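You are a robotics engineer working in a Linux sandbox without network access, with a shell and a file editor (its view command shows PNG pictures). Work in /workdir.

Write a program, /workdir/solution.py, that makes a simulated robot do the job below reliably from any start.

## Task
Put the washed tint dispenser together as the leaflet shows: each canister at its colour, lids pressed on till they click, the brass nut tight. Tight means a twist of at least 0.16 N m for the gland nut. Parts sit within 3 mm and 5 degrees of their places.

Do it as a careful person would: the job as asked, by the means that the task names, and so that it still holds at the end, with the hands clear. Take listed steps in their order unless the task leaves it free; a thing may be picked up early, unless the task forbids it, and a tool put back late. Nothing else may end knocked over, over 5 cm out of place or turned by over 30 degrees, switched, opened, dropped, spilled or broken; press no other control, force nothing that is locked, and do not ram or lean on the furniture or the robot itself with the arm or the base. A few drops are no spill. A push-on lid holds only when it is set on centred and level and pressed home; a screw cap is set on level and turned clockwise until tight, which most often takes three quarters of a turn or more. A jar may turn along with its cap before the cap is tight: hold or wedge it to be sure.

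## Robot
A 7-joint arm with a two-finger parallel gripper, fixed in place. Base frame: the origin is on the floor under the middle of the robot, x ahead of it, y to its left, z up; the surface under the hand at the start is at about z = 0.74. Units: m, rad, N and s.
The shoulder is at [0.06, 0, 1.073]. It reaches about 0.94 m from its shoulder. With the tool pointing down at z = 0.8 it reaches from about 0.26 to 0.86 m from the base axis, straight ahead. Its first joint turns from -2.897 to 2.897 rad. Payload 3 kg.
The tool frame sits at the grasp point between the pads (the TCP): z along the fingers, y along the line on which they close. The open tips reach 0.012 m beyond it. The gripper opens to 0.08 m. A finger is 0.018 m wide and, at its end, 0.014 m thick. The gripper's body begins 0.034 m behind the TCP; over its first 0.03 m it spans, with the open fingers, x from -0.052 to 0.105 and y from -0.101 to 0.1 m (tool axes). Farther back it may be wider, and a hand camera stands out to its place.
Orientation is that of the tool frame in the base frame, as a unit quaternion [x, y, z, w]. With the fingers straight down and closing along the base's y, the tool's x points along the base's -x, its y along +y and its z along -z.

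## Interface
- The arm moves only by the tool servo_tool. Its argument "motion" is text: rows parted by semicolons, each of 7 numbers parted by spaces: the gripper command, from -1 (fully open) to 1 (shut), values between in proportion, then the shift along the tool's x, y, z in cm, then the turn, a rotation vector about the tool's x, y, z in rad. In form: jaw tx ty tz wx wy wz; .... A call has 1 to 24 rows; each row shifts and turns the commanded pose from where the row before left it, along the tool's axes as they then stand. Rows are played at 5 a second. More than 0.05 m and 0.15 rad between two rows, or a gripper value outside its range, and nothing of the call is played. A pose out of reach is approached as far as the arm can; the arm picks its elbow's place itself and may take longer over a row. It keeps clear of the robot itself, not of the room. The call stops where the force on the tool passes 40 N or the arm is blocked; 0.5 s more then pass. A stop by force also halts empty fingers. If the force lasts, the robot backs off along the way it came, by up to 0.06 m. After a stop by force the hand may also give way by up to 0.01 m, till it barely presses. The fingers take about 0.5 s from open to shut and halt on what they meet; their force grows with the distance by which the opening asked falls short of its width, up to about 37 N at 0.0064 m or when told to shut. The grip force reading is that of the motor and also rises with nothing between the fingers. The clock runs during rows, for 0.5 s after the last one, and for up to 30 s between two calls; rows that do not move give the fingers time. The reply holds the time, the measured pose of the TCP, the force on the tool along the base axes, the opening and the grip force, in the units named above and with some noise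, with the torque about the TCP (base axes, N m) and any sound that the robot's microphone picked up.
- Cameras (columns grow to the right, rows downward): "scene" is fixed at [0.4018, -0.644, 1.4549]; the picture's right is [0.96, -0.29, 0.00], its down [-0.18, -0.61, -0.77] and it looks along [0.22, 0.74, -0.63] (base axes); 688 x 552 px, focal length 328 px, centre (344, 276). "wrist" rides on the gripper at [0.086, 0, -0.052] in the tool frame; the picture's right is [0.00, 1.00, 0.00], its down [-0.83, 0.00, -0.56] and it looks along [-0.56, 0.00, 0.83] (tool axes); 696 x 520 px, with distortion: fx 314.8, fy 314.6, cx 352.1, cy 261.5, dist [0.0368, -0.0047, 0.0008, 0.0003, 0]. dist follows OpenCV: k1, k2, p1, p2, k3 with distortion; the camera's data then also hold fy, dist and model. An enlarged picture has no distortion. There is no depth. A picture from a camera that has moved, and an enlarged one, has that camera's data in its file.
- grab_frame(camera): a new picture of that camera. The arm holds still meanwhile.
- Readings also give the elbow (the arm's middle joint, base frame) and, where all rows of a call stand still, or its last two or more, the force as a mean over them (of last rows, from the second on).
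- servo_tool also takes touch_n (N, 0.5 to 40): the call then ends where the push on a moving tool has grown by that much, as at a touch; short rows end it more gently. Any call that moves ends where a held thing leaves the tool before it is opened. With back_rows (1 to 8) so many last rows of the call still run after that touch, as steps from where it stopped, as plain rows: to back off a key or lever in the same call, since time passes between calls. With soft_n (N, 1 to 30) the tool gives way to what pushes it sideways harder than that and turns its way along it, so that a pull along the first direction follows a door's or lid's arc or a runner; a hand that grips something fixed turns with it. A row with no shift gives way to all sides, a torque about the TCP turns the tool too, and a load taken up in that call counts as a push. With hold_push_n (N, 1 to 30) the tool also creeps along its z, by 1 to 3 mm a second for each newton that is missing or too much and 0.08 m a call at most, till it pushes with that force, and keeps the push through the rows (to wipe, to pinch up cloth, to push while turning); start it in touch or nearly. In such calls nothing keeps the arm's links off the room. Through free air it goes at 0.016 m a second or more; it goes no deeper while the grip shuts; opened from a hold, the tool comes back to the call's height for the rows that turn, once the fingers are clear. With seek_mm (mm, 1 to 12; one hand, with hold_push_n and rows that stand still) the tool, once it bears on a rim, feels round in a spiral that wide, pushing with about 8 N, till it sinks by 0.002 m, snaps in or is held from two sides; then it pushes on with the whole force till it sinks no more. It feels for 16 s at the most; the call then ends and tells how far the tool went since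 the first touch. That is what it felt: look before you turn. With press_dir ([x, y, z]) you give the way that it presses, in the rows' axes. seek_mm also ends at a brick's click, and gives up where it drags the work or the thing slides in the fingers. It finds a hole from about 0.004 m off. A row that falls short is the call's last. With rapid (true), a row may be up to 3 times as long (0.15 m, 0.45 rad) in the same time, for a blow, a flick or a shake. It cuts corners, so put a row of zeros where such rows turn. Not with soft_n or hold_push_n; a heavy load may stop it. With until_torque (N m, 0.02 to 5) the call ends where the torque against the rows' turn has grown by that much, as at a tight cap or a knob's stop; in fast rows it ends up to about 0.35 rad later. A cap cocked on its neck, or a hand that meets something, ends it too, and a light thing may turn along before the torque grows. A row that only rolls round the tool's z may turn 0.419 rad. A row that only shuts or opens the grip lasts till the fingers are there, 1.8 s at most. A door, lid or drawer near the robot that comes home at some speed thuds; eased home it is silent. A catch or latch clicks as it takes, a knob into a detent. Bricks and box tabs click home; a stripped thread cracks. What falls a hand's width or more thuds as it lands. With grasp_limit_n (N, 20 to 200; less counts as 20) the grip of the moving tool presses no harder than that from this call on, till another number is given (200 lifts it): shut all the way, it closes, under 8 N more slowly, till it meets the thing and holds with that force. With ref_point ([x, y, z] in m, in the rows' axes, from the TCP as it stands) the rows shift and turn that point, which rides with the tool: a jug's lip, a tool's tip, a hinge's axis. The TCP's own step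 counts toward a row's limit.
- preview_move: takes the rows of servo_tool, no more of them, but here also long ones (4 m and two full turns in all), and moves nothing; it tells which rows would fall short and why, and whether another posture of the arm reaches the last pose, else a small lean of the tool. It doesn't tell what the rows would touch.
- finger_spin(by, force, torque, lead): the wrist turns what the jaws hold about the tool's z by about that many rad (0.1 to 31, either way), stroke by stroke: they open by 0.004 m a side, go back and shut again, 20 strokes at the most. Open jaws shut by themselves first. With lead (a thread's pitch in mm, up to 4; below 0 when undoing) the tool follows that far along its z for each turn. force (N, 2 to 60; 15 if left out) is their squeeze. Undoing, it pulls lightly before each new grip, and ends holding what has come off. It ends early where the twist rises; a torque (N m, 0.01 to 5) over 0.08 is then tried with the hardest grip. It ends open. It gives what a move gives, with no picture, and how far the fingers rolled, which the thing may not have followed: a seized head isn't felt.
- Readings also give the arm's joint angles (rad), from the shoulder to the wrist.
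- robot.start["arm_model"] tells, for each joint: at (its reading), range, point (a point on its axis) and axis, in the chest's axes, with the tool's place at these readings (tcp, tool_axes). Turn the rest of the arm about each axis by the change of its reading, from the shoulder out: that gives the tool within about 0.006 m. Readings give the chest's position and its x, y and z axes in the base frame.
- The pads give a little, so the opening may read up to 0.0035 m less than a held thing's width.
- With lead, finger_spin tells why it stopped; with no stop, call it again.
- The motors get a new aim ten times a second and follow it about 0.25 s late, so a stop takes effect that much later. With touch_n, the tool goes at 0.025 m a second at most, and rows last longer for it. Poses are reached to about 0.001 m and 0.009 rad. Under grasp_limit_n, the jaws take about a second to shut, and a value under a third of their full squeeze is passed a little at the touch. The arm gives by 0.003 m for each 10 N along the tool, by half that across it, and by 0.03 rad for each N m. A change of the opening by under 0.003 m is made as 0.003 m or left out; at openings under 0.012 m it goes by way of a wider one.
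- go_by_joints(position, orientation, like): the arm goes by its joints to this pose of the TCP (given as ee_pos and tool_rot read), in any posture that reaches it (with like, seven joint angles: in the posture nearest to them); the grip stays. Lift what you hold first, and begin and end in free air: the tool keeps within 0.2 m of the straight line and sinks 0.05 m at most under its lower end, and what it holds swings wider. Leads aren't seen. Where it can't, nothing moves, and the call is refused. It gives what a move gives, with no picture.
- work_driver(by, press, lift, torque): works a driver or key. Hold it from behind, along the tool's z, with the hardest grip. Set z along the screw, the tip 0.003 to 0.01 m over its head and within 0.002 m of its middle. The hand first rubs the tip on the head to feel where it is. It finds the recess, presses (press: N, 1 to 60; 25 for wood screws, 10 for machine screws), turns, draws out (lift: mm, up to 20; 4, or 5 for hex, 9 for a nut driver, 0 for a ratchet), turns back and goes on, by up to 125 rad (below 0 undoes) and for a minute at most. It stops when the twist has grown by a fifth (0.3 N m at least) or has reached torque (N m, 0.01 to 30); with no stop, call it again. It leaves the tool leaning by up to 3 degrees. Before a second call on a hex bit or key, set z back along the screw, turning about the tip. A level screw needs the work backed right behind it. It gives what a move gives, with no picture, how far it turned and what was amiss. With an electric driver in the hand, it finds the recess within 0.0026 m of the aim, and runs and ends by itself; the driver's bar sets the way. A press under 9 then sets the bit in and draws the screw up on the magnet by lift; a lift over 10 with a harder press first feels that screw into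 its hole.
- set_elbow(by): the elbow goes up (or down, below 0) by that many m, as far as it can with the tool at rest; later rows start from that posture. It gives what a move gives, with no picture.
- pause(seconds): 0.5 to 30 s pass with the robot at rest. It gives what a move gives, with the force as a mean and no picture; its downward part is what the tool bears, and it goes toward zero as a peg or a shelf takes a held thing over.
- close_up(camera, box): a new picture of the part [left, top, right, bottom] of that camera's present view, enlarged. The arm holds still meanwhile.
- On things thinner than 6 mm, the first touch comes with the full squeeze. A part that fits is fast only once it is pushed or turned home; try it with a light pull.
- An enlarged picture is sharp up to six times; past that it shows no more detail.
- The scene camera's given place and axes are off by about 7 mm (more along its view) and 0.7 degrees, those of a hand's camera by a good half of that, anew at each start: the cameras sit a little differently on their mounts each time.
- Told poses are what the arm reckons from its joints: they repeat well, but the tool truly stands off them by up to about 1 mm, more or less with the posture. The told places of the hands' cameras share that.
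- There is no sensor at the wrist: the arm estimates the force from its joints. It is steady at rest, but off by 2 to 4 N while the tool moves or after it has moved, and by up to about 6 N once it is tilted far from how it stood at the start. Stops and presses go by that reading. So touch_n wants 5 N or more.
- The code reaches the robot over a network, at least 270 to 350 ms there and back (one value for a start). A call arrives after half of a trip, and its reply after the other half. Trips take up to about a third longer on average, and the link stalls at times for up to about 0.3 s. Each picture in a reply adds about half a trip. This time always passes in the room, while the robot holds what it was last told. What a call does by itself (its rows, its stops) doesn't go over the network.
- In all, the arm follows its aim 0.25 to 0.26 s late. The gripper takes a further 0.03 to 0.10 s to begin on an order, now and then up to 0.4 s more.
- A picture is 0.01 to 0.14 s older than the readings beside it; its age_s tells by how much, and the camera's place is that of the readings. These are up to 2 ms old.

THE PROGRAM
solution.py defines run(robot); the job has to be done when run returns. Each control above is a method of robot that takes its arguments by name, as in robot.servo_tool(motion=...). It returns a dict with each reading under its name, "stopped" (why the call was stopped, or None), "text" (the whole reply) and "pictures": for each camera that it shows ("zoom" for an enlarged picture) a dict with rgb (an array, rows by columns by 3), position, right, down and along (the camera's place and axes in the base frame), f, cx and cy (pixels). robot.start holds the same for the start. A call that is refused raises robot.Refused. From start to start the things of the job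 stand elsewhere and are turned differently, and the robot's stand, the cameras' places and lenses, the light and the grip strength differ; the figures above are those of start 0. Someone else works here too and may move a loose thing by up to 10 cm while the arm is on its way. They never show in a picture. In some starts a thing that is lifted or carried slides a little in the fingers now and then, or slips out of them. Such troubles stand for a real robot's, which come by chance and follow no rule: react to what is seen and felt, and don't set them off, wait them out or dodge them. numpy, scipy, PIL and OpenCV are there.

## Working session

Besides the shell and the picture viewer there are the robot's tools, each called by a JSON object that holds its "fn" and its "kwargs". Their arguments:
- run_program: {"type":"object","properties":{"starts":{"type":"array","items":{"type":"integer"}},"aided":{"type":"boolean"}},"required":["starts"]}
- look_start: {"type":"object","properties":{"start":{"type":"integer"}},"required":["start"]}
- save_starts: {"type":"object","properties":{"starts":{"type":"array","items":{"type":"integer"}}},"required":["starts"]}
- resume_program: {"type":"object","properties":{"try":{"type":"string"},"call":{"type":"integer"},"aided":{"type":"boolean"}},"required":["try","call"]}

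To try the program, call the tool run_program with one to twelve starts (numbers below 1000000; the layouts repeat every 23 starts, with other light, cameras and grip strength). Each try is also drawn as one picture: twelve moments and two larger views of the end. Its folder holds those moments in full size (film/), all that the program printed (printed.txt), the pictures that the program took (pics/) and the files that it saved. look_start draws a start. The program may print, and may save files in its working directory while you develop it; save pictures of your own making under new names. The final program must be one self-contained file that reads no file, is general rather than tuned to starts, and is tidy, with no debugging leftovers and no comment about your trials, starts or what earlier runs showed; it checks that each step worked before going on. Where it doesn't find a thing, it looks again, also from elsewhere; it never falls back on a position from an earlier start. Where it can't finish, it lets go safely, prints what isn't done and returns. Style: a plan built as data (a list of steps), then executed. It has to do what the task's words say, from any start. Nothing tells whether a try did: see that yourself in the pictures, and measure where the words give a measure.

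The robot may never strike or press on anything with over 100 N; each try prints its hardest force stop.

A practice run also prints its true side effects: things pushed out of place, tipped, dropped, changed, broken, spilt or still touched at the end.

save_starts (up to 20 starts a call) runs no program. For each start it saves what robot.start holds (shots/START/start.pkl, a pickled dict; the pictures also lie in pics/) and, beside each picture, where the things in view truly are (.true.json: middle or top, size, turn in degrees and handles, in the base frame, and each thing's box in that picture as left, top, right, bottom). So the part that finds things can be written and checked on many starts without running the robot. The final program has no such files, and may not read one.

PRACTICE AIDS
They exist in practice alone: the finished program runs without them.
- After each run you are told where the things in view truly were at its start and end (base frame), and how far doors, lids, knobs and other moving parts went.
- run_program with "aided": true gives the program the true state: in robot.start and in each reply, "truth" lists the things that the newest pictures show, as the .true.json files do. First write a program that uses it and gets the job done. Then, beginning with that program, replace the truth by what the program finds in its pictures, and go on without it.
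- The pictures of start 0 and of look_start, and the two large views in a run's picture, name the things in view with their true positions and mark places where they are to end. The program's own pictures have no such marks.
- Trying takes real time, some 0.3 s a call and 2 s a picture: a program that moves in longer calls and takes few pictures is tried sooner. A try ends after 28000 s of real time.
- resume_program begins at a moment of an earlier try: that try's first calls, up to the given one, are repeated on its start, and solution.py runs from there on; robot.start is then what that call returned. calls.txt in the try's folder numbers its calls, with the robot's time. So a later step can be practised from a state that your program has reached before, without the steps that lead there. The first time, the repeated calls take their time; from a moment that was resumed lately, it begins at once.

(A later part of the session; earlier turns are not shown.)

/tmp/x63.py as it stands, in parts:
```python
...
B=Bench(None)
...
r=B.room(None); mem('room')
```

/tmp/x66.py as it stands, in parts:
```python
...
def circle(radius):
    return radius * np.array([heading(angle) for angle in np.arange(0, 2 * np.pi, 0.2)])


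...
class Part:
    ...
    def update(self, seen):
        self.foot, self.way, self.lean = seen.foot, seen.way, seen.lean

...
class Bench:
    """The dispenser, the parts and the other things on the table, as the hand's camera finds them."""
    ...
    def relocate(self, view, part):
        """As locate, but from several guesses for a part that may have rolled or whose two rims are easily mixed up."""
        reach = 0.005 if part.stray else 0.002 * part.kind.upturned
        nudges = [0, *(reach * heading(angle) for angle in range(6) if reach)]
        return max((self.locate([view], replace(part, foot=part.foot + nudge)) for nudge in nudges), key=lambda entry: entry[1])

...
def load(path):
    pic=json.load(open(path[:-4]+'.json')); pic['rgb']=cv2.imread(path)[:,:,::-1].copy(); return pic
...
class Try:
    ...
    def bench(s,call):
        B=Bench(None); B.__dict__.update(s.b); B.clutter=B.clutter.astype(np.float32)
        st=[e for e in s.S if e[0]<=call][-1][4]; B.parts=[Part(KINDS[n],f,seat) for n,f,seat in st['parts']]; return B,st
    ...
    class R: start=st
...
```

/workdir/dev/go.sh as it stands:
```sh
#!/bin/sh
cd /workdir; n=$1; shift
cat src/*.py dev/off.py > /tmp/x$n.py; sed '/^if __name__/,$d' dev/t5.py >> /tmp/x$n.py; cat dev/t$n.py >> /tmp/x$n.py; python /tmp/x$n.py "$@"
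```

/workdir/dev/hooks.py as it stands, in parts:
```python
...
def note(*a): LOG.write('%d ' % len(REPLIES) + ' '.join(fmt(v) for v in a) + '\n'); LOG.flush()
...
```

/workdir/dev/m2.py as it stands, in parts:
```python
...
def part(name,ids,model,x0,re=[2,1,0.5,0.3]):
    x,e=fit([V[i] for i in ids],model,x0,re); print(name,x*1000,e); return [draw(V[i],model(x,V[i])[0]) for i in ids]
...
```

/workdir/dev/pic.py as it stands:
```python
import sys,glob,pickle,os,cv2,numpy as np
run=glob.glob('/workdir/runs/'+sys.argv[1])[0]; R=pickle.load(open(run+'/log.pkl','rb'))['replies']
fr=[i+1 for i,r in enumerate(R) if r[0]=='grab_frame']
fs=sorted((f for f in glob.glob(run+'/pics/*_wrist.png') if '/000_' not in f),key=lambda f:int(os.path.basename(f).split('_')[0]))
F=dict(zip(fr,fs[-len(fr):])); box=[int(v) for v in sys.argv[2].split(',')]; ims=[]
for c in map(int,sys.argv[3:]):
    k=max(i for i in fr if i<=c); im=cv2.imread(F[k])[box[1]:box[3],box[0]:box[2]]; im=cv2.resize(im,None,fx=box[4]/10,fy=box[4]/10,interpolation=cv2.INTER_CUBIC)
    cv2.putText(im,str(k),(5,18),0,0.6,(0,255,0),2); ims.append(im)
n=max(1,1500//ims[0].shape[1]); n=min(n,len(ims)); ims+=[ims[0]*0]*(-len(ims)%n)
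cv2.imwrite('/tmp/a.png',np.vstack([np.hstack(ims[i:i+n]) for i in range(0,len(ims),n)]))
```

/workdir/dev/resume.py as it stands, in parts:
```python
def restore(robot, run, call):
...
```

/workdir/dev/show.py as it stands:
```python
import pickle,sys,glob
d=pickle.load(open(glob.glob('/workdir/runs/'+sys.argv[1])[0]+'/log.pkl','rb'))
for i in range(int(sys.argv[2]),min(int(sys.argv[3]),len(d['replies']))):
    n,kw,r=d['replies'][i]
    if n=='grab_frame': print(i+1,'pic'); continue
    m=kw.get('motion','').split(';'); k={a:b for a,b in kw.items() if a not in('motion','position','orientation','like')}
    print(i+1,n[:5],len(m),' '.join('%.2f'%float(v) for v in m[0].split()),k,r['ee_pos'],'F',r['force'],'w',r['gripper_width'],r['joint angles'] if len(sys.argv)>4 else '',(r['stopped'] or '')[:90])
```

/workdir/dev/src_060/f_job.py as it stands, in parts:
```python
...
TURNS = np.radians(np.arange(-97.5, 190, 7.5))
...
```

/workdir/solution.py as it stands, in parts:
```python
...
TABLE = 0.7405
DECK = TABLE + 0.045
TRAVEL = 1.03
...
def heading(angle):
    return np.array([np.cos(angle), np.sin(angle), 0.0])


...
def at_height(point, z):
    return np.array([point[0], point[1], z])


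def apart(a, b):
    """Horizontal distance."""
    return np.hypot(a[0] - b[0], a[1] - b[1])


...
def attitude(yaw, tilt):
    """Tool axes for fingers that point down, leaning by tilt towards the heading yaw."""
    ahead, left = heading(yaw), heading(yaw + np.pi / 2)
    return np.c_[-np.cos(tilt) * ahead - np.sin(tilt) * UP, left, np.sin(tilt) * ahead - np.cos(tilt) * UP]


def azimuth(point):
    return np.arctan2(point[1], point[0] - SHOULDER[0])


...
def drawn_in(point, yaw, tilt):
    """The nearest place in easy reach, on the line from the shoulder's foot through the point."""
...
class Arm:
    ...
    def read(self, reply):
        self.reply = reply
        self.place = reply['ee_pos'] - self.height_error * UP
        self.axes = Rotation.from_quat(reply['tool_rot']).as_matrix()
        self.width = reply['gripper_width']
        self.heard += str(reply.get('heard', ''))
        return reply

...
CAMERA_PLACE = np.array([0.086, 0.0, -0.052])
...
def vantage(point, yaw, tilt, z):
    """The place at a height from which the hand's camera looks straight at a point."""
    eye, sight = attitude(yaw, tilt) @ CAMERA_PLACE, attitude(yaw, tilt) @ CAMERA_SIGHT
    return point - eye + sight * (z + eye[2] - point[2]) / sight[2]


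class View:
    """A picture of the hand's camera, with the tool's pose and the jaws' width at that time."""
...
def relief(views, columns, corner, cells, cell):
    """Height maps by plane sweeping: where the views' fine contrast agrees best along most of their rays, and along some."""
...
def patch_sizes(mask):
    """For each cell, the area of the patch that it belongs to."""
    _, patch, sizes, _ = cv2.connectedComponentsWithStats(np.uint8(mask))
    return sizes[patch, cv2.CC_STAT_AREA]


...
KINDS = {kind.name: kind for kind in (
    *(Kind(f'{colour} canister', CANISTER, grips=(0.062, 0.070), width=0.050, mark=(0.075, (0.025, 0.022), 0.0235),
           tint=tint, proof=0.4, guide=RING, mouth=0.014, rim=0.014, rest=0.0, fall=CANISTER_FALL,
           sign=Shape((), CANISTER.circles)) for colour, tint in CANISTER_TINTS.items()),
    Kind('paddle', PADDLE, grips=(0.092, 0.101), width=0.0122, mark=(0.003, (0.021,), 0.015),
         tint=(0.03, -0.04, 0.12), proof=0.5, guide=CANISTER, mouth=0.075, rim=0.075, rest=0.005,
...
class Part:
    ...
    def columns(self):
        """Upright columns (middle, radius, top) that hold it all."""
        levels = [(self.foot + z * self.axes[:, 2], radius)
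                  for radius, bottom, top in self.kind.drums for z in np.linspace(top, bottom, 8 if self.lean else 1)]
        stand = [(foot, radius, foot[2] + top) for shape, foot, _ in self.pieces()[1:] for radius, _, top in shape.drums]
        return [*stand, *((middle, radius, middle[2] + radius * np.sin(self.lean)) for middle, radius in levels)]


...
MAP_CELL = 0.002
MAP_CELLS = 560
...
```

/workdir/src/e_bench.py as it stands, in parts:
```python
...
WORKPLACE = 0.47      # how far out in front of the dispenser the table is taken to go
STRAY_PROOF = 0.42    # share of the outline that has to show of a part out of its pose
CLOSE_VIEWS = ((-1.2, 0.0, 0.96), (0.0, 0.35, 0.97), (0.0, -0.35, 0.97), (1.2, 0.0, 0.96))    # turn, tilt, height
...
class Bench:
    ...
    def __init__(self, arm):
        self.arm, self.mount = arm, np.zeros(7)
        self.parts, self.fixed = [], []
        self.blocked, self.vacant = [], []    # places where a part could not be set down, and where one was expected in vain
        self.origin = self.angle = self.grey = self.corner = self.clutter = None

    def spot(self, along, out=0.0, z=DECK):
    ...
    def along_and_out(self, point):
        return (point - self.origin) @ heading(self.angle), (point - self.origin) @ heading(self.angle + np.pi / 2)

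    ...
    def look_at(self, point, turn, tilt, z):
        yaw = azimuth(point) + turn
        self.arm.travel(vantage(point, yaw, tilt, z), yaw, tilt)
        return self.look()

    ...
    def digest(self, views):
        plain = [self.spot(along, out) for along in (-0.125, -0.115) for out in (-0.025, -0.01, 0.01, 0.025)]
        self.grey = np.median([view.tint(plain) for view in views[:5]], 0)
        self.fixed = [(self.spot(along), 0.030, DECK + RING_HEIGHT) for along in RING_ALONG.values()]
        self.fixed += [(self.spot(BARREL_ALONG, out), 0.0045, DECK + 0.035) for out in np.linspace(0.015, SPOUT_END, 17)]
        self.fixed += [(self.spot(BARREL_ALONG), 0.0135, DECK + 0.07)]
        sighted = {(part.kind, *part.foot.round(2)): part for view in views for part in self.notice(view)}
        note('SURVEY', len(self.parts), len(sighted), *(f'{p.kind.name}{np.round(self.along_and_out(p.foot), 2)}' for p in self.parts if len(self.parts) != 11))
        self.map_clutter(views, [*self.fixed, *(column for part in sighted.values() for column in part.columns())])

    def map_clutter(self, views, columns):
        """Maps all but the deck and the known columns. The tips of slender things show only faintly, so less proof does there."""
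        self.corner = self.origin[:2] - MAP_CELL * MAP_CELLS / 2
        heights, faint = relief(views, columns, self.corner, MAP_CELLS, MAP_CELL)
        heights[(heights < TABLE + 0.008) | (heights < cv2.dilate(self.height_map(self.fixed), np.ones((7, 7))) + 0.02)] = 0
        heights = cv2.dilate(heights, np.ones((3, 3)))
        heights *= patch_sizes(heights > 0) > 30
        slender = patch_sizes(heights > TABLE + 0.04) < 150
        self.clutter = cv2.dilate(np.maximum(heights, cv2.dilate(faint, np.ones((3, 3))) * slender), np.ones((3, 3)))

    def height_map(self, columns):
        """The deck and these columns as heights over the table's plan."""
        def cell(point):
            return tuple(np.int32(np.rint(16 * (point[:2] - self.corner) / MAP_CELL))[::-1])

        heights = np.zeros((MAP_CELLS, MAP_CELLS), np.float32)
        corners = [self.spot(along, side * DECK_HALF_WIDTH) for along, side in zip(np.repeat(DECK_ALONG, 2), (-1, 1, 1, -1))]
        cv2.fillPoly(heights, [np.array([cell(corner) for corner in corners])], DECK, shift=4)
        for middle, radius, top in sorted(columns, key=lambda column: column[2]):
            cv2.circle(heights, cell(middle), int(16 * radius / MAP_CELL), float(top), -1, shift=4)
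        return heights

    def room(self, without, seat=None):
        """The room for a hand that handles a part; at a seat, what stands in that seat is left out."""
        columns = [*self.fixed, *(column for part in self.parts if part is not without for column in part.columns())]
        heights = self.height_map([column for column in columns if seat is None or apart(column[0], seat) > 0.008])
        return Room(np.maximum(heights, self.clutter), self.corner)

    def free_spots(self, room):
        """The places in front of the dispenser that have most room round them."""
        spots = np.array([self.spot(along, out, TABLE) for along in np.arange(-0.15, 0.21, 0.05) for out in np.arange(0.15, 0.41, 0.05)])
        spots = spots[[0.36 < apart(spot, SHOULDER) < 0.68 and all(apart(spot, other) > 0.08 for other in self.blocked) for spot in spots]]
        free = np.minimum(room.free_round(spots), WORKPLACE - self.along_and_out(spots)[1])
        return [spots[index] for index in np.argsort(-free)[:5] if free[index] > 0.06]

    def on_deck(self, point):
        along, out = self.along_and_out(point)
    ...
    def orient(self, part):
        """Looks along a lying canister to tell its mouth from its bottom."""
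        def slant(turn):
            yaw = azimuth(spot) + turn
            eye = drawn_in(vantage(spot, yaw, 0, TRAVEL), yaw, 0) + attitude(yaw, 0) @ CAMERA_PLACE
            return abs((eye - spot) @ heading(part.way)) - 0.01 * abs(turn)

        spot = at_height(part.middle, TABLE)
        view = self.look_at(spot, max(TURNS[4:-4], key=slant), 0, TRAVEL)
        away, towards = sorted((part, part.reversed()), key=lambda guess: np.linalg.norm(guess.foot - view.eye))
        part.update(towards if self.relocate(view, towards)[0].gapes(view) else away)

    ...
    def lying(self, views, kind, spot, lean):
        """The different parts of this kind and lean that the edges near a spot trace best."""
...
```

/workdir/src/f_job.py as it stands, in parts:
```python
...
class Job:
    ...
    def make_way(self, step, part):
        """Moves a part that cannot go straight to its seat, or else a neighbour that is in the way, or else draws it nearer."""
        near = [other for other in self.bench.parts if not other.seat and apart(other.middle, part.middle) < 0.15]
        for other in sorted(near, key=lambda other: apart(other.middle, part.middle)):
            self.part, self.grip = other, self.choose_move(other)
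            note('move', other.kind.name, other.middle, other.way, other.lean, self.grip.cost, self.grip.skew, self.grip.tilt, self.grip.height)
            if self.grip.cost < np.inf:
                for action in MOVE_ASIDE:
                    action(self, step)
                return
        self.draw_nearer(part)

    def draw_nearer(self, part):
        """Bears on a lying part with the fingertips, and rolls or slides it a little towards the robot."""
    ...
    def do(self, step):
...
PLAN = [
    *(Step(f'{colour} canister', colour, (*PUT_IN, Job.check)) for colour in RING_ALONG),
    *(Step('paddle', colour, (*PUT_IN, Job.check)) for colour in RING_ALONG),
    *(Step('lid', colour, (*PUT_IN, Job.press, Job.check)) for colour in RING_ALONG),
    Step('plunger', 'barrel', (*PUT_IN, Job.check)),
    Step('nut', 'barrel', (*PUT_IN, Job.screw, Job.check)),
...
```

View /tmp/a.png

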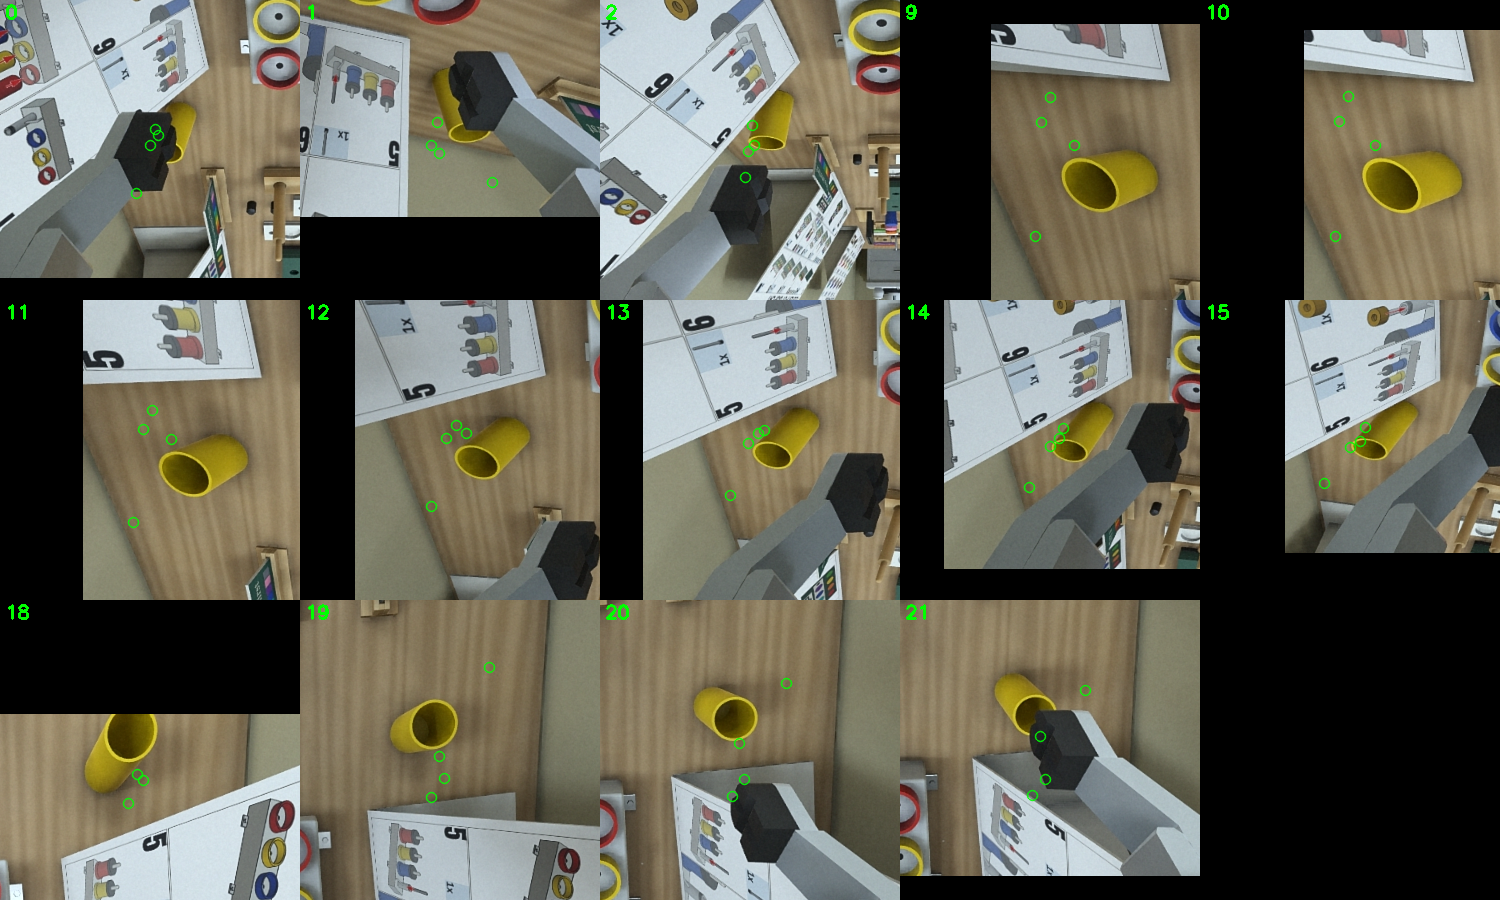

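```bash
cd /workdir; for d in runs/06[567]_*; do echo -n "${d#runs/} "; grep " grip " $d/log.txt | sed 's/.*cost \([0-9.]*\).*/\1/' | sort -rn | head -2 | tr '\n' ' '; grep -c " move " $d/log.txt; done | paste - - -; python - <<'E'
p='/workdir/src/e_bench.py'; s=open(p).read()
s=s.replace("""STRAY_PROOF = 0.42""","""BACKMOST = -0.17      # how far behind it the camera may go
STRAY_PROOF = 0.42""")
s=s.replace("""        self.origin = self.angle = self.grey = self.corner = self.clutter = None
""","""        self.views, self.masks, self.remapped = [], [], []    # what the map is made from, and where it was made anew
        self.origin = self.angle = self.grey = self.corner = self.clutter = None
""")
old=s[s.index("        self.map_clutter(views, [*self.fixed"):s.index("    def height_map(")]
new='''        self.corner = self.origin[:2] - MAP_CELL * MAP_CELLS / 2
        self.views, self.masks = views, [*self.fixed, *(column for part in sighted.values() for column in part.columns())]
        self.clutter = self.map_clutter(views)

    def map_clutter(self, views):
        """A map of all but the dispenser and the parts. The tips of slender things show only faintly, so less proof does there."""
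        heights, faint = relief(views, self.masks, self.corner, MAP_CELLS, MAP_CELL)
        heights[(heights < TABLE + 0.008) | (heights < cv2.dilate(self.height_map(self.fixed), np.ones((7, 7))) + 0.02)] = 0
        heights = cv2.dilate(heights, np.ones((3, 3)))
        heights *= patch_sizes(heights > 0) > 30
        slender = patch_sizes(heights > TABLE + 0.04) < 150
        return cv2.dilate(np.maximum(heights, cv2.dilate(faint, np.ones((3, 3))) * slender), np.ones((3, 3)))

    def eyes_round(self, spot, tilt):
        """For each turn of the hand from which it may look at a spot, the camera's place."""
        eyes = {}
        for turn in TURNS[4:-4]:
            yaw = azimuth(spot) + turn
            eyes[turn] = drawn_in(vantage(spot, yaw, tilt, TRAVEL), yaw, tilt) + attitude(yaw, tilt) @ CAMERA_PLACE
        return {turn: eye for turn, eye in eyes.items() if self.along_and_out(eye)[1] > BACKMOST}

    def remap(self, part):
        """Mends the map near a part with views from all round it, for a few views can agree on something that is not there."""
        spot, views = at_height(part.middle, TABLE), list(self.views)
        for tilt, order in ((0.0, 1), (-0.3, -1)):
            for turn, eye in list(self.eyes_round(spot, tilt).items())[::order]:
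                if all(apart(eye, view.eye) > 0.06 for view in views[len(self.views):]):
                    views.append(self.look_at(spot, turn, tilt, TRAVEL))
        self.masks += [column for other in self.parts for column in other.columns()]
        self.clutter = np.where(self.height_map([(spot, 0.16, TRAVEL)]) > DECK + 0.01, self.map_clutter(views), self.clutter)
        self.remapped.append(spot)
        note('remapped', len(views))

'''
s=s.replace(old,new)
old=s[s.index("        def slant(turn):"):s.index("        away, towards = sorted(")]
new='''        spot = at_height(part.middle, TABLE)
        eyes = self.eyes_round(spot, 0)
        view = self.look_at(spot, max(eyes, key=lambda turn: abs((eyes[turn] - spot) @ heading(part.way)) - 0.01 * abs(turn)), 0, TRAVEL)
'''
s=s.replace(old,new)
open(p,'w').write(s)
p='/workdir/src/f_job.py'; s=open(p).read()
s=s.replace("""                return
        self.draw_nearer(part)
""","""                return
        if all(apart(part.middle, spot) > 0.06 for spot in self.bench.remapped):
            self.bench.remap(part)
        else:
            self.draw_nearer(part)
""")
s=s.replace('''"""Moves a part that cannot go straight to its seat, or else a neighbour that is in the way, or else draws it nearer."""''',
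'''"""Moves a part that cannot go straight to its seat, or else a neighbour; else looks closer, or draws the part nearer."""''')
open(p,'w').write(s)
E
cat > dev/r9.py <<'E'
def old_views(B, run):
    import glob, json, os
    d = glob.glob('/workdir/runs/' + run)[0]; R = pickle.load(open(d + '/log.pkl', 'rb'))['replies']
    fs = sorted((f for f in glob.glob(d + '/pics/*_wrist.png') if '/000_' not in f), key=lambda f: int(os.path.basename(f).split('_')[0]))
    frames = [i for i, r in enumerate(R) if r[0] == 'grab_frame']; out = []
    for i, f in list(zip(frames, fs))[:22]:
        pic = json.load(open(f[:-4] + '.json')); pic['rgb'] = cv2.imread(f)[:, :, ::-1].copy()
        out.append(View({**R[i - 1][2], 'pictures': {'wrist': pic}}, B.mount))
    first = pickle.loads(pickle.load(open(d + '/log.pkl', 'rb'))['state'][0][4])
    B.views = out; B.masks = [*B.fixed, *(c for n, f, s in first['parts'] for c in Part(KINDS[n], f, s).columns())]
def _run(robot):
    run, call = CASE[:2]
    job, index, first = restore(robot, run, call)
    job.target = None; job.hold = None; B = job.bench; old_views(B, run)
    if len(CASE) > 2:
        B.clutter = B.map_clutter(B.views)
        B.parts = [p for p in B.parts if p.kind.name != 'yellow canister'] + [Part.lying(KINDS['yellow canister'], np.array([*CASE[2], 0]), CASE[3], 1.57)]
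    for step in PLAN[index:index + 1]: job.do(step)
E
(cat src/*.py dev/hooks.py dev/resume.py dev/r9.py; echo "ATTEMPTS=3; CASE=('067_start91',116)") > solution.py; python -m py_compile solution.py
```

```text
065_start68 0.18 0.03 0	065_start72 0.28 0.16 0	065_start73 0.10 0.04 0
065_start74 0.12 0.04 0	065_start75 0	065_start76 0.02 0.02 0
065_start77 0.12 0.01 9	065_start78 0.10 0.02 0	066_start75 0.05 0.02 0
066_start79 0.02 0.02 0	066_start80 0	066_start81 0.03 0.02 0
066_start82 0.15 0.07 0	066_start83 0.02 0.02 0	066_start84 0.15 0.02 2
066_start85 0.60 0.19 0	066_start86 0.07 0.04 0	066_start87 0.02 0.02 0
066_start88 0.06 0.02 0	066_start89 0.02 0.02 8	067_start100 0.12 0.08 0
067_start80 0.09 0.02 0	067_start90 0.03 0.02 0	067_start91 0.01 10
067_start92 0.10 0.02 3	067_start93 0.27 0.02 0	067_start94 0.13 0.11 0
067_start95 0.45 0.16 0	067_start96 0.10 0.04 0	067_start97 0.12 0.04 0
067_start98 0.08 0.03 0	067_start99 0.02 0.02 0	
```

{"fn": "resume_program", "kwargs": {"try": "067_start91", "call": 116}}

```text
start 91: the program ran to its end; ended at 347 s after 62 calls; force stops 0; side effects: none; picture: runs/068_start91/film.png
truly, at the start (base frame, m): red tint canister middle [0.845, 0.065, 0.777], turned -156.0 degrees; stirring paddle middle [0.492, 0.265, 0.794], turned 130.0 degrees; yellow tint canister middle [0.792, -0.181, 0.777], turned 26.0 degrees; stirring paddle middle [0.381, -0.055, 0.794], turned 72.0 degrees; blue tint canister middle [0.755, 0.1, 0.777], turned -74.0 degrees; stirring paddle middle [0.366, 0.243, 0.794], turned -163.0 degrees; pump plunger middle [0.442, 0.082, 0.801], turned -161.0 degrees; canister lid middle [0.856, 0.193, 0.746], turned -144.0 degrees; canister lid middle [0.569, 0.224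, 0.746], turned 96.0 degrees; canister lid middle [0.542, 0.12, 0.746], turned -102.0 degrees; gland nut middle [0.445, 0.157, 0.747], turned -85.0 degrees; plunger holder middle [0.442, 0.082, 0.755], turned -161.0 degrees
truly, at the end (base frame, m): red tint canister middle [0.662, -0.015, 0.822], turned -148.0 degrees; stirring paddle middle [0.492, 0.265, 0.794], turned 130.0 degrees; yellow tint canister middle [0.587, -0.015, 0.822], turned 84.0 degrees; stirring paddle middle [0.381, -0.055, 0.794], turned 72.0 degrees; blue tint canister middle [0.755, 0.1, 0.777], turned -74.0 degrees; stirring paddle middle [0.366, 0.243, 0.794], turned -163.0 degrees; pump plunger middle [0.442, 0.082, 0.801], turned -161.0 degrees; canister lid middle [0.856, 0.193, 0.746], turned -144.0 degrees; canister lid middle [0.569, 0.224, 0.746], turned 96.0 degrees; canister lid middle [0.542, 0.12, 0.746], turned -102.0 degrees; gland nut middle [0.445, 0.157, 0.747], turned -85.0 degrees; leaflet middle [0.492, -0.23, 0.873], turned -177.0 degrees; plunger holder middle [0.442, 0.082, 0.755], turned -161.0 degrees; long post middle [0.955, -0.02, 0.811], turned -180.0 degrees; long post middle [0.955, 0.04, 0.811], turned -180.0 degrees
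```

```bash
cd /workdir; grep -v gapes runs/068_start91/log.txt | head -8 | cut -c1-150; cat > dev/t67.py <<'E'
ims=[]
cx,cy=float(sys.argv[1]),float(sys.argv[2])
for run in sys.argv[3:]:
    b=pickle.load(open(f'/workdir/runs/{run}/log.pkl','rb'))['bench']; H=b['clutter'].astype(np.float32)
    i,j=np.int32((np.array([cx,cy])-b['corner'])/MAP_CELL)
    H=np.pad(H,100)[i:i+200,j:j+200][::-1,::-1]
    im=cv2.applyColorMap(np.uint8(((H-TABLE)/0.22).clip(0,1)*255),cv2.COLORMAP_TURBO); im[H==0]=0
    im=cv2.resize(im,None,fx=2,fy=2,interpolation=cv2.INTER_NEAREST); cv2.putText(im,run,(5,20),0,0.7,(255,255,255),2); cv2.circle(im,(200,200),25,(255,255,255)); ims.append(im)
cv2.imwrite('/tmp/a.png',np.hstack(ims))
E
dev/go.sh 67 0.792 -0.181 067_start91 068_start91
```

```text
0 ===== yellow canister yellow
3 move yellow canister [793.1 -181.0 778.0] 0.0000 0.0000 inf 0.0000 0.0000 0.0000
25 remapped 29
28 grip [793.1 -181.2 740.5] cost 0.02 h0.062 o0.064 t0.0 turn -0.3 0.5
32 locate 0.894 [-0.3 -0.1 0.0] 0.0000 0.0000
36 locate 0.837 [-0.2 0.1 0.0] 0.0000 0.0000
39 gripped 0.0492 <0.3 -0.5 -62.4 t-0.003>
42 watch 0.0492 <1.0 0.1 -62.9 t-0.010> 0.921 [0.92, 0.58, 0.38, 0.37, 0.36, 0.37]
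```

View /tmp/a.png

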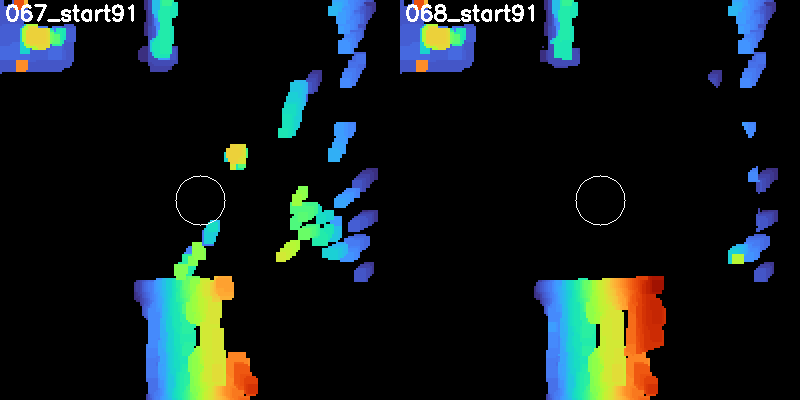

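```bash
cd /workdir; (cat src/*.py dev/hooks.py dev/resume.py dev/r9.py; echo "ATTEMPTS=4; CASE=('057_start26',206,(0.512,0.790),1.42)") > solution.py; python -m py_compile solution.py
```

```text
(no output)
```

{"fn": "resume_program", "kwargs": {"try": "057_start26", "call": 206}}

```text
start 26: the program ran to its end; ended at 746 s after 165 calls; force stops 0; side effects: none; picture: runs/069_start26/film.png
truly, at the start (base frame, m): red tint canister middle [0.414, 0.617, 0.777], turned -34.0 degrees; stirring paddle middle [0.884, 0.361, 0.794], turned 88.0 degrees; yellow tint canister middle [0.521, 0.652, 0.777], turned -44.0 degrees; stirring paddle middle [0.649, 0.211, 0.794], turned -116.0 degrees; blue tint canister middle [0.478, 0.51, 0.777], turned -20.0 degrees; stirring paddle middle [0.54, 0.321, 0.794], turned -82.0 degrees; pump plunger middle [0.69, 0.307, 0.801], turned -32.0 degrees; canister lid middle [0.292, 0.433, 0.746], turned -133.0 degrees; canister lid middle [0.401, 0.309, 0.746], turned -124.0 degrees; canister lid middle [0.508, 0.406, 0.746], turned 107.0 degrees; gland nut middle [0.624, 0.437, 0.747], turned 123.0 degrees
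truly, at the end (base frame, m): red tint canister middle [0.603, 0.549, 0.822], turned -48.0 degrees; stirring paddle middle [0.884, 0.361, 0.794], turned 88.0 degrees; yellow tint canister middle [0.517, 0.795, 0.765], turned -29.0 degrees; stirring paddle middle [0.649, 0.211, 0.794], turned -116.0 degrees; blue tint canister middle [0.478, 0.51, 0.777], turned -20.0 degrees; stirring paddle middle [0.54, 0.321, 0.794], turned -82.0 degrees; pump plunger middle [0.69, 0.307, 0.801], turned -32.0 degrees; canister lid middle [0.292, 0.433, 0.746], turned -133.0 degrees; canister lid middle [0.401, 0.309, 0.746], turned -124.0 degrees; canister lid middle [0.508, 0.406, 0.746], turned 107.0 degrees; gland nut middle [0.624, 0.437, 0.747], turned 123.0 degrees; long post middle [0.357, 0.718, 0.811], turned -45.0 degrees; long post middle [0.4, 0.76, 0.811], turned -45.0 degrees; short post middle [0.315, 0.675, 0.783], turned -45.0 degrees; post holder middle [0.336, 0.697, 0.75], turned -45.0 degrees; short post middle [0.272, 0.633, 0.783], turned -45.0 degrees
yellow canister (yellow seat): it is out of reach, or there is no room to take it
yellow canister (yellow seat): it is out of reach, or there is no room to take it
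yellow canister (yellow seat): it is out of reach, or there is no room to take it
yellow canister (yellow seat): it is out of reach, or there is no room to take it
Traceback (most recent call last):
  File "solution.py", line 1632, in run
    try: _run(Spy(robot))
         ~~~~^^^^^^^^^^^^
  File "solution.py", line 1680, in _run
    for step in PLAN[index:index + 1]: job.do(step)
                                       ~~~~~~^^^^^^
  File "solution.py", line 1548, in do
    raise Trouble('it failed again and again')
<run_path>.Trouble: it failed again and again
```

```bash
cd /workdir; grep -v -E "gapes|watch" runs/069_start26/log.txt | head -24 | cut -c1-150; (cat src/*.py dev/hooks.py dev/resume.py dev/r9.py; echo "ATTEMPTS=5; CASE=('060_start69',717,(0.4447,0.786),2.38)") > solution.py; python -m py_compile solution.py
```

```text
0 ===== yellow canister yellow
6 move yellow canister [512.3 790.2 763.0] 1.421 1.619 inf 0.0000 0.0000 0.0000
41 remapped 33
48 move yellow canister [512.6 790.0 763.4] 1.416 1.632 inf 0.0000 0.0000 0.0000
48 draw -0.0256 1.561 0.800 [507.8 759.5 790.3] [-16.7 -29.2 -0.0] [512.6 790.0 763.4] 1.416
54 bearing [0.5 2.1 13.7] [0.9, -1.4, -1.8]
56 drawn [-17.1 -27.1 0.4] [0.2, -0.4, -2.3] None
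120 stray [255.5 370.9 766.1] 1.309 1.534 0.0852 0.113 [140.7 -191.2]
120 stray [205.2 457.9 764.3] 0.758 1.552 0.225 0.233 [130.3 -184.3]
120 stray [197.5 439.8 767.5] 0.630 1.535 0.293 0.407 [132.9 -185.0]
120 stray [333.8 264.9 764.3] 0.725 1.589 0.262 0.406 [139.0 -190.4]
120 stray [334.4 367.5 763.4] 0.781 1.594 0.136 0.157 [143.2 -191.6]
120 stray [322.0 277.8 764.5] 0.738 1.594 0.246 0.397 [143.7 -192.5]
120 stray [245.9 368.0 764.3] 0.584 1.595 0.157 0.241 [139.1 -191.0]
120 stray [334.8 366.9 765.0] 3.907 1.550 0.154 0.310 [142.2 -191.9]
120 stray [435.3 261.4 763.6] 0.795 1.587 0.0982 0.157 [139.5 -193.3]
120 stray [432.3 267.4 760.9] 3.928 1.630 0.141 0.0000 [141.2 -184.9]
120 stray [342.9 254.5 764.4] 0.753 1.592 0.239 0.370 [137.2 -191.1]
120 stray [514.4 -77.5 765.2] 5.504 1.560 0.424 0.0000 [29.8 -25.9]
120 stray [522.6 -85.9 764.7] 2.365 1.589 0.316 0.0212 [28.2 -25.4]
120 stray [490.4 -22.4 765.6] 0.607 1.567 0.0829 0.116 [34.1 -25.4]
120 stray [526.0 174.2 763.3] 0.749 1.587 0.128 0.143 [133.1 -188.5]
120 stray [474.6 160.6 764.6] 0.902 1.597 0.164 0.322 [128.6 -180.9]
120 stray [516.9 795.5 764.8] 1.060 1.561 0.737 0.0000 [117.2 -1154.7]
```

{"fn": "resume_program", "kwargs": {"try": "060_start69", "call": 717}}

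```text
start 69: the program ran to its end; ended at 2518 s after 575 calls; force stops 0; side effects: none; picture: runs/070_start69/film.png
truly, at the start (base frame, m): red tint canister middle [0.372, 0.68, 0.777], turned -136.0 degrees; stirring paddle middle [0.534, 0.246, 0.794], turned -114.0 degrees; yellow tint canister middle [0.526, 0.726, 0.777], turned -59.0 degrees; stirring paddle middle [0.607, 0.174, 0.794], turned 129.0 degrees; blue tint canister middle [0.459, 0.591, 0.777], turned -51.0 degrees; stirring paddle middle [0.624, 0.392, 0.794], turned 119.0 degrees; pump plunger middle [0.797, 0.285, 0.801], turned -48.0 degrees; canister lid middle [0.324, 0.446, 0.746], turned -103.0 degrees; canister lid middle [0.469, 0.309, 0.746], turned 113.0 degrees; canister lid middle [0.506, 0.423, 0.746], turned 40.0 degrees; gland nut middle [0.466, 0.48, 0.747], turned -33.0 degrees; short post middle [0.237, 0.668, 0.783], turned -45.0 degrees; short post middle [0.279, 0.711, 0.783], turned -45.0 degrees; long post middle [0.322, 0.753, 0.811], turned -45.0 degrees; post holder middle [0.301, 0.732, 0.75], turned -45.0 degrees; long post middle [0.364, 0.795, 0.811], turned -45.0 degrees
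truly, at the end (base frame, m): stirring paddle middle [0.534, 0.246, 0.794], turned -114.0 degrees; stirring paddle middle [0.607, 0.174, 0.794], turned 129.0 degrees; long post middle [0.358, 0.801, 0.811], turned -43.0 degrees; header sign middle [0.41, 0.926, 0.78], turned -45.0 degrees; sign holder middle [0.41, 0.926, 0.748], turned -45.0 degrees; long shelf middle [0.18, 0.859, 0.745], turned 45.0 degrees
yellow canister (yellow seat): the fingers did not close on it
yellow canister (yellow seat): it is out of reach, or there is no room to take it
yellow canister (yellow seat): it is out of reach, or there is no room to take it
yellow canister (yellow seat): it is out of reach, or there is no room to take it
yellow canister (yellow seat): it is out of reach, or there is no room to take it
Traceback (most recent call last):
  File "solution.py", line 1632, in run
    try: _run(Spy(robot))
         ~~~~^^^^^^^^^^^^
  File "solution.py", line 1680, in _run
    for step in PLAN[index:index + 1]: job.do(step)
                                       ~~~~~~^^^^^^
  File "solution.py", line 1548, in do
    raise Trouble('it failed again and again')
<run_path>.Trouble: it failed again and again
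```

```bash
cd /workdir; grep -v -E "gapes|watch" runs/070_start69/log.txt | head -40 | cut -c1-150
```

```text
0 ===== yellow canister yellow
8 move yellow canister [444.5 785.9 764.6] 2.377 1.565 inf 0.0000 0.0000 0.0000
47 remapped 34
55 move yellow canister [444.3 787.0 763.4] 2.398 1.537 inf 0.0000 0.0000 0.0000
55 draw -0.811 1.629 0.900 [457.7 793.8 783.8] [-17.5 -35.9 -0.0] [444.3 787.0 763.4] 2.398
63 bearing [0.1 2.5 19.2] [-0.4, 1.8, 1.7]
65 drawn [-16.6 -33.4 19.7] [-1.3, 0.8, 4.9] None
76 move yellow canister [435.2 770.4 763.4] 2.390 1.556 inf 0.0000 0.0000 0.0000
76 draw -0.789 1.914 0.900 [434.9 790.0 784.2] [-17.5 -36.0 -0.0] [435.2 770.4 763.4] 2.390
83 bearing [0.7 3.3 18.9] [-1.7, 1.3, -0.4]
85 drawn [-16.2 -32.3 18.7] [-0.8, 1.1, 3.5] None
96 move yellow canister [432.6 746.1 762.9] 2.393 1.544 0.904 -0.300 0.500 0.0130
100 locate 0.501 [3.0 -4.2 0.8] -0.0134 1.526
105 locate 0.421 [-1.1 3.0 0.2] 0.0353 1.524
108 TROUBLE the fingers did not close on it [451.5 727.9 763.3]
115 ===== yellow canister yellow
175 stray [189.9 441.2 764.9] 0.731 1.571 0.230 0.343 [124.9 -183.8]
175 stray [160.8 478.2 766.4] 0.760 1.574 0.181 0.259 [125.0 -182.9]
175 stray [280.6 379.0 767.8] 0.751 1.497 0.388 0.647 [133.2 -191.3]
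175 stray [261.1 396.6 763.6] 0.853 1.596 0.101 0.0000 [132.6 -193.8]
175 stray [280.5 379.6 762.8] 3.889 1.641 0.259 0.0000 [135.1 -188.8]
175 stray [354.1 307.8 766.0] 0.781 1.550 0.120 0.0000 [137.4 -195.3]
175 stray [356.8 282.0 764.8] 0.733 1.571 0.193 0.423 [143.7 -202.0]
175 stray [352.1 793.5 762.5] 0.842 1.667 0.451 0.755 [129.6 -210.1]
175 stray [400.0 770.3 762.2] 0.978 1.603 0.284 0.505 [111.1 -811.3]
175 stray [352.2 793.2 765.4] 3.982 1.497 0.320 0.0797 [134.3 -220.8]
175 stray [485.7 115.0 764.9] 0.756 1.574 0.251 0.367 [126.3 -191.3]
175 stray [463.3 125.7 764.8] 0.877 1.574 0.203 0.299 [125.6 -191.8]
175 stray [412.6 761.5 767.0] 2.553 1.453 0.273 0.358 [93.9 -800.1]
175 stray [416.2 762.6 765.8] 5.859 1.628 0.243 0.340 [98.3 -799.0]
175 stray [389.7 759.9 763.5] 0.850 1.577 0.231 0.190 [117.3 -692.5]
175 stray [399.6 710.8 762.3] 1.124 1.724 0.306 0.825 [137.6 -191.3]
175 stray [422.1 770.5 764.1] 5.833 1.576 0.706 0.607 [96.8 -1030.2]
175 stray [422.2 770.5 764.1] 2.693 1.565 0.711 0.643 [96.8 -1029.4]
175 stray [469.0 915.3 765.0] 3.923 1.675 0.390 0.567 [134.4 -203.4]
175 stray [514.2 -54.7 766.6] 0.745 1.537 0.159 0.135 [19.5 -27.7]
175 stray [511.8 -2.7 765.2] 5.494 1.576 0.302 0.0000 [119.2 -178.4]
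175 stray [561.1 467.3 767.6] 3.896 1.672 0.290 0.447 [138.3 -186.9]
175 stray [482.9 837.6 763.5] 3.895 1.548 0.294 0.395 [127.8 -191.3]
175 stray [588.6 39.6 766.2] 0.764 1.552 0.279 0.363 [120.6 -190.6]
```

```bash
cd /workdir; grep -v -E "gapes|watch|stray" runs/070_start69/log.txt | sed -n 17,60p | cut -c1-150; python dev/pic.py 070_start69 100,150,600,520,7 55 70 76 91 96 100 105 115
```

```text
185 move yellow canister [422.7 771.8 761.8] 2.682 1.585 inf 0.0000 0.0000 0.0000
185 draw -0.777 1.911 0.900 [432.9 782.6 782.5] [-17.0 -36.2 -0.0] [422.7 771.8 761.8] 2.682
194 bearing [1.4 -0.2 21.1] [-0.9, 1.4, -1.2]
206 move yellow canister [426.4 776.1 760.0] 2.668 1.612 inf 0.0000 0.0000 0.0000
206 draw -0.813 1.910 0.900 [436.2 786.9 780.9] [-17.1 -36.2 -0.0] [426.4 776.1 760.0] 2.668
214 bearing [-0.6 2.7 22.5] [-0.9, 1.0, 1.2]
226 move yellow canister [427.4 777.6 759.3] 2.674 1.633 inf 0.0000 0.0000 0.0000
226 draw -0.716 1.779 0.900 [436.8 788.6 780.2] [-17.1 -36.2 -0.0] [427.4 777.6 759.3] 2.674
235 bearing [1.6 0.8 23.3] [-2.1, 0.4, 0.7]
246 move yellow canister [428.3 780.2 758.1] 2.635 1.628 inf 0.0000 0.0000 0.0000
246 draw -0.736 1.768 0.900 [446.3 786.4 779.5] [-17.1 -36.2 -0.0] [428.3 780.2 758.1] 2.635
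254 bearing [0.8 -1.1 24.1] [-1.7, 1.9, 0.9]
265 move yellow canister [427.1 779.1 758.7] 2.611 1.612 inf 0.0000 0.0000 0.0000
265 draw -0.757 1.779 0.800 [437.5 789.4 779.5] [-17.0 -36.2 -0.0] [427.1 779.1 758.7] 2.611
273 bearing [-0.2 1.1 24.4] [-1.3, 0.5, -0.8]
276 TROUBLE it is out of reach, or there is no room to take it [436.9 791.3 1029.4]
283 ===== yellow canister yellow
290 move yellow canister [424.2 773.4 759.2] 2.617 1.622 inf 0.0000 0.0000 0.0000
290 draw -0.781 1.779 0.900 [434.4 783.8 780.0] [-17.0 -36.2 -0.0] [424.2 773.4 759.2] 2.617
298 bearing [0.3 0.4 23.5] [-1.3, 1.7, 0.3]
309 move yellow canister [422.0 768.5 757.9] 2.634 1.636 inf 0.0000 0.0000 0.0000
309 draw -0.806 1.922 0.900 [423.6 783.8 778.2] [-17.0 -36.2 -0.0] [422.0 768.5 757.9] 2.634
316 bearing [1.0 -0.3 25.1] [-2.3, 0.5, 0.7]
327 move yellow canister [421.0 768.2 758.2] 2.646 1.636 inf 0.0000 0.0000 0.0000
327 draw -0.806 1.923 0.900 [422.5 783.4 778.5] [-17.0 -36.2 -0.0] [421.0 768.2 758.2] 2.646
334 bearing [0.7 -0.8 25.0] [-2.4, 0.9, 0.2]
346 move yellow canister [421.7 768.1 758.5] 2.638 1.636 inf 0.0000 0.0000 0.0000
346 draw -0.806 1.922 0.900 [423.3 783.4 778.7] [-17.0 -36.2 -0.0] [421.7 768.1 758.5] 2.638
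354 bearing [0.0 -1.0 25.0] [-1.3, 0.5, 0.9]
366 move yellow canister [424.4 773.1 759.0] 2.618 1.622 inf 0.0000 0.0000 0.0000
366 draw -0.781 1.779 0.900 [434.5 783.5 779.9] [-17.1 -36.2 -0.0] [424.4 773.1 759.0] 2.618
375 bearing [0.5 -0.6 23.8] [-0.3, 0.9, 1.0]
378 TROUBLE it is out of reach, or there is no room to take it [434.5 782.2 1030.5]
386 ===== yellow canister yellow
393 move yellow canister [426.8 780.3 758.7] 2.648 1.602 inf 0.0000 0.0000 0.0000
393 draw -0.733 1.769 0.900 [445.2 786.4 779.7] [-17.0 -36.2 -0.0] [426.8 780.3 758.7] 2.648
402 bearing [1.0 -0.0 23.6] [-2.4, -0.1, 0.2]
413 move yellow canister [425.5 779.3 760.4] 2.658 1.588 inf 0.0000 0.0000 0.0000
413 draw -0.665 1.770 0.900 [444.1 785.5 781.2] [-17.0 -36.2 -0.0] [425.5 779.3 760.4] 2.658
421 bearing [0.8 0.2 22.1] [-1.7, 0.5, -0.7]
432 move yellow canister [425.0 779.6 760.3] 2.657 1.574 inf 0.0000 0.0000 0.0000
432 draw -0.663 1.770 0.900 [443.9 785.7 781.0] [-17.0 -36.2 -0.0] [425.0 779.6 760.3] 2.657
440 bearing [-0.5 2.8 22.6] [-2.5, -0.2, 0.2]
451 move yellow canister [422.4 773.2 760.2] 2.652 1.575 inf 0.0000 0.0000 0.0000
```

View /tmp/a.png

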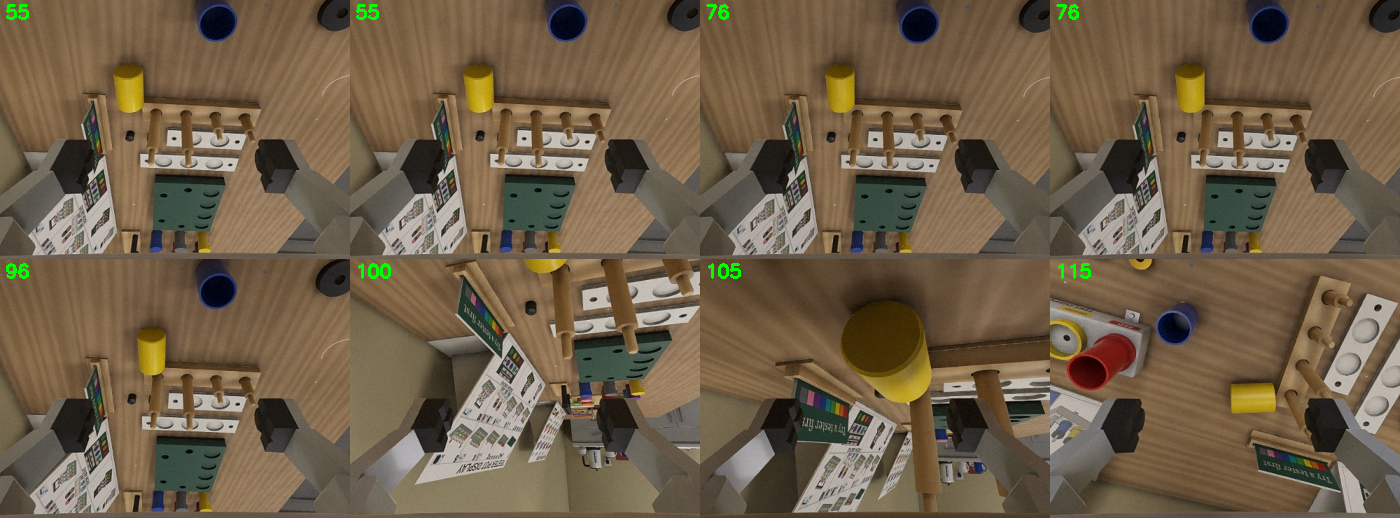

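```bash
cd /workdir; python dev/show.py 070_start69 104 110 | cut -c1-200; cat > dev/t68.py <<'E'
old=Bench.locate
def new(self,views,part):
    if part.on_side:
        flat=part.kind.fall.leans[0]
        part=Part.lying(part.kind,part.middle,part.way,flat if abs(part.lean-flat)<0.08 else part.lean)
    return old(self,views,part)
for run,kind,mid,way,lo,hi in (('070_start69','yellow canister',(0.4222,0.7705),2.69,176,480),('066_start84','red canister',(0.415,-0.0632),1.324,194,216),('066_start84','red canister',(0.842,0.091),6.134,158,180),('069_start26','yellow canister',(0.511,0.787),1.43,0,50)):
    T=Try(run); B=Bench(None); B.__dict__.update(T.b)
    for f in (old,new):
        Bench.locate=f; p=Part.lying(KINDS[kind],np.array([*mid,0]),way,1.57); rows=[]
        for i in T.frames:
            if lo<=i<=hi:
                v=T.view(i); q,share=B.relocate(v,p)
                if share>0.42: p=q; rows.append([*(1000*p.middle),p.way,p.lean,share])
        rows=np.array(rows); print(run,f.__name__,len(rows),rows.mean(0).round(2),rows.std(0).round(2),abs(rows[:,2]-765.5).max().round(1))
E
dev/go.sh 68
```

```text
105 pic
106 servo 3 -0.80 -0.01 -0.02 0.46 0.00 0.00 0.00 {} [0.4514, 0.7278, 0.8104] F [-0.3, 2.0, -0.2] w 0.0717  
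107 servo 18 -0.80 0.14 0.00 0.26 0.00 0.00 0.00 {'touch_n': 6} [0.4518, 0.7278, 0.7632] F [-0.9, 1.4, 0.1] w 0.0717  
108 servo 2 1.00 0.00 0.00 0.00 0.00 0.00 0.00 {} [0.4515, 0.7279, 0.7628] F [-0.6, 1.7, -0.9] w 0.0  
109 servo 8 1.00 -1.12 0.00 -2.06 0.00 0.00 0.00 {} [0.4523, 0.728, 0.9507] F [-0.1, 1.0, -1.6] w 0.0  
110 servo 2 1.00 -1.80 0.19 -3.51 0.00 0.00 -0.00 {} [0.4497, 0.7242, 1.0296] F [-1.9, 2.1, -1.0] w 0.0  
070_start69 locate 32 [430.35 791.11 760.7    2.69   1.58   0.87] [3.12 6.29 0.8  0.01 0.01 0.07] 5.8
070_start69 new 19 [421.03 770.37 764.13   2.66   1.59   0.52] [2.33 4.69 0.83 0.01 0.01 0.13] 3.2
066_start84 locate 4 [415.37 -62.15 760.38   1.32   1.59   0.82] [0.56 1.83 1.24 0.01 0.02 0.08] 6.9
066_start84 new 4 [415.33 -62.59 761.97   1.32   1.59   0.77] [0.48 1.51 1.   0.01 0.02 0.09] 5.0
066_start84 locate 5 [842.9   90.58 762.82   6.14   1.58   0.78] [1.75 0.41 2.33 0.   0.03 0.07] 5.3
066_start84 new 5 [842.74  90.59 763.27   6.14   1.58   0.77] [1.53 0.37 2.1  0.   0.03 0.07] 4.4
069_start26 locate 15 [511.61 790.27 761.44   1.44   1.57   0.83] [1.18 1.54 1.37 0.01 0.03 0.04] 6.6
069_start26 new 15 [511.67 789.58 762.95   1.44   1.6    0.83] [0.79 1.19 0.75 0.01 0.02 0.05] 3.6
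```

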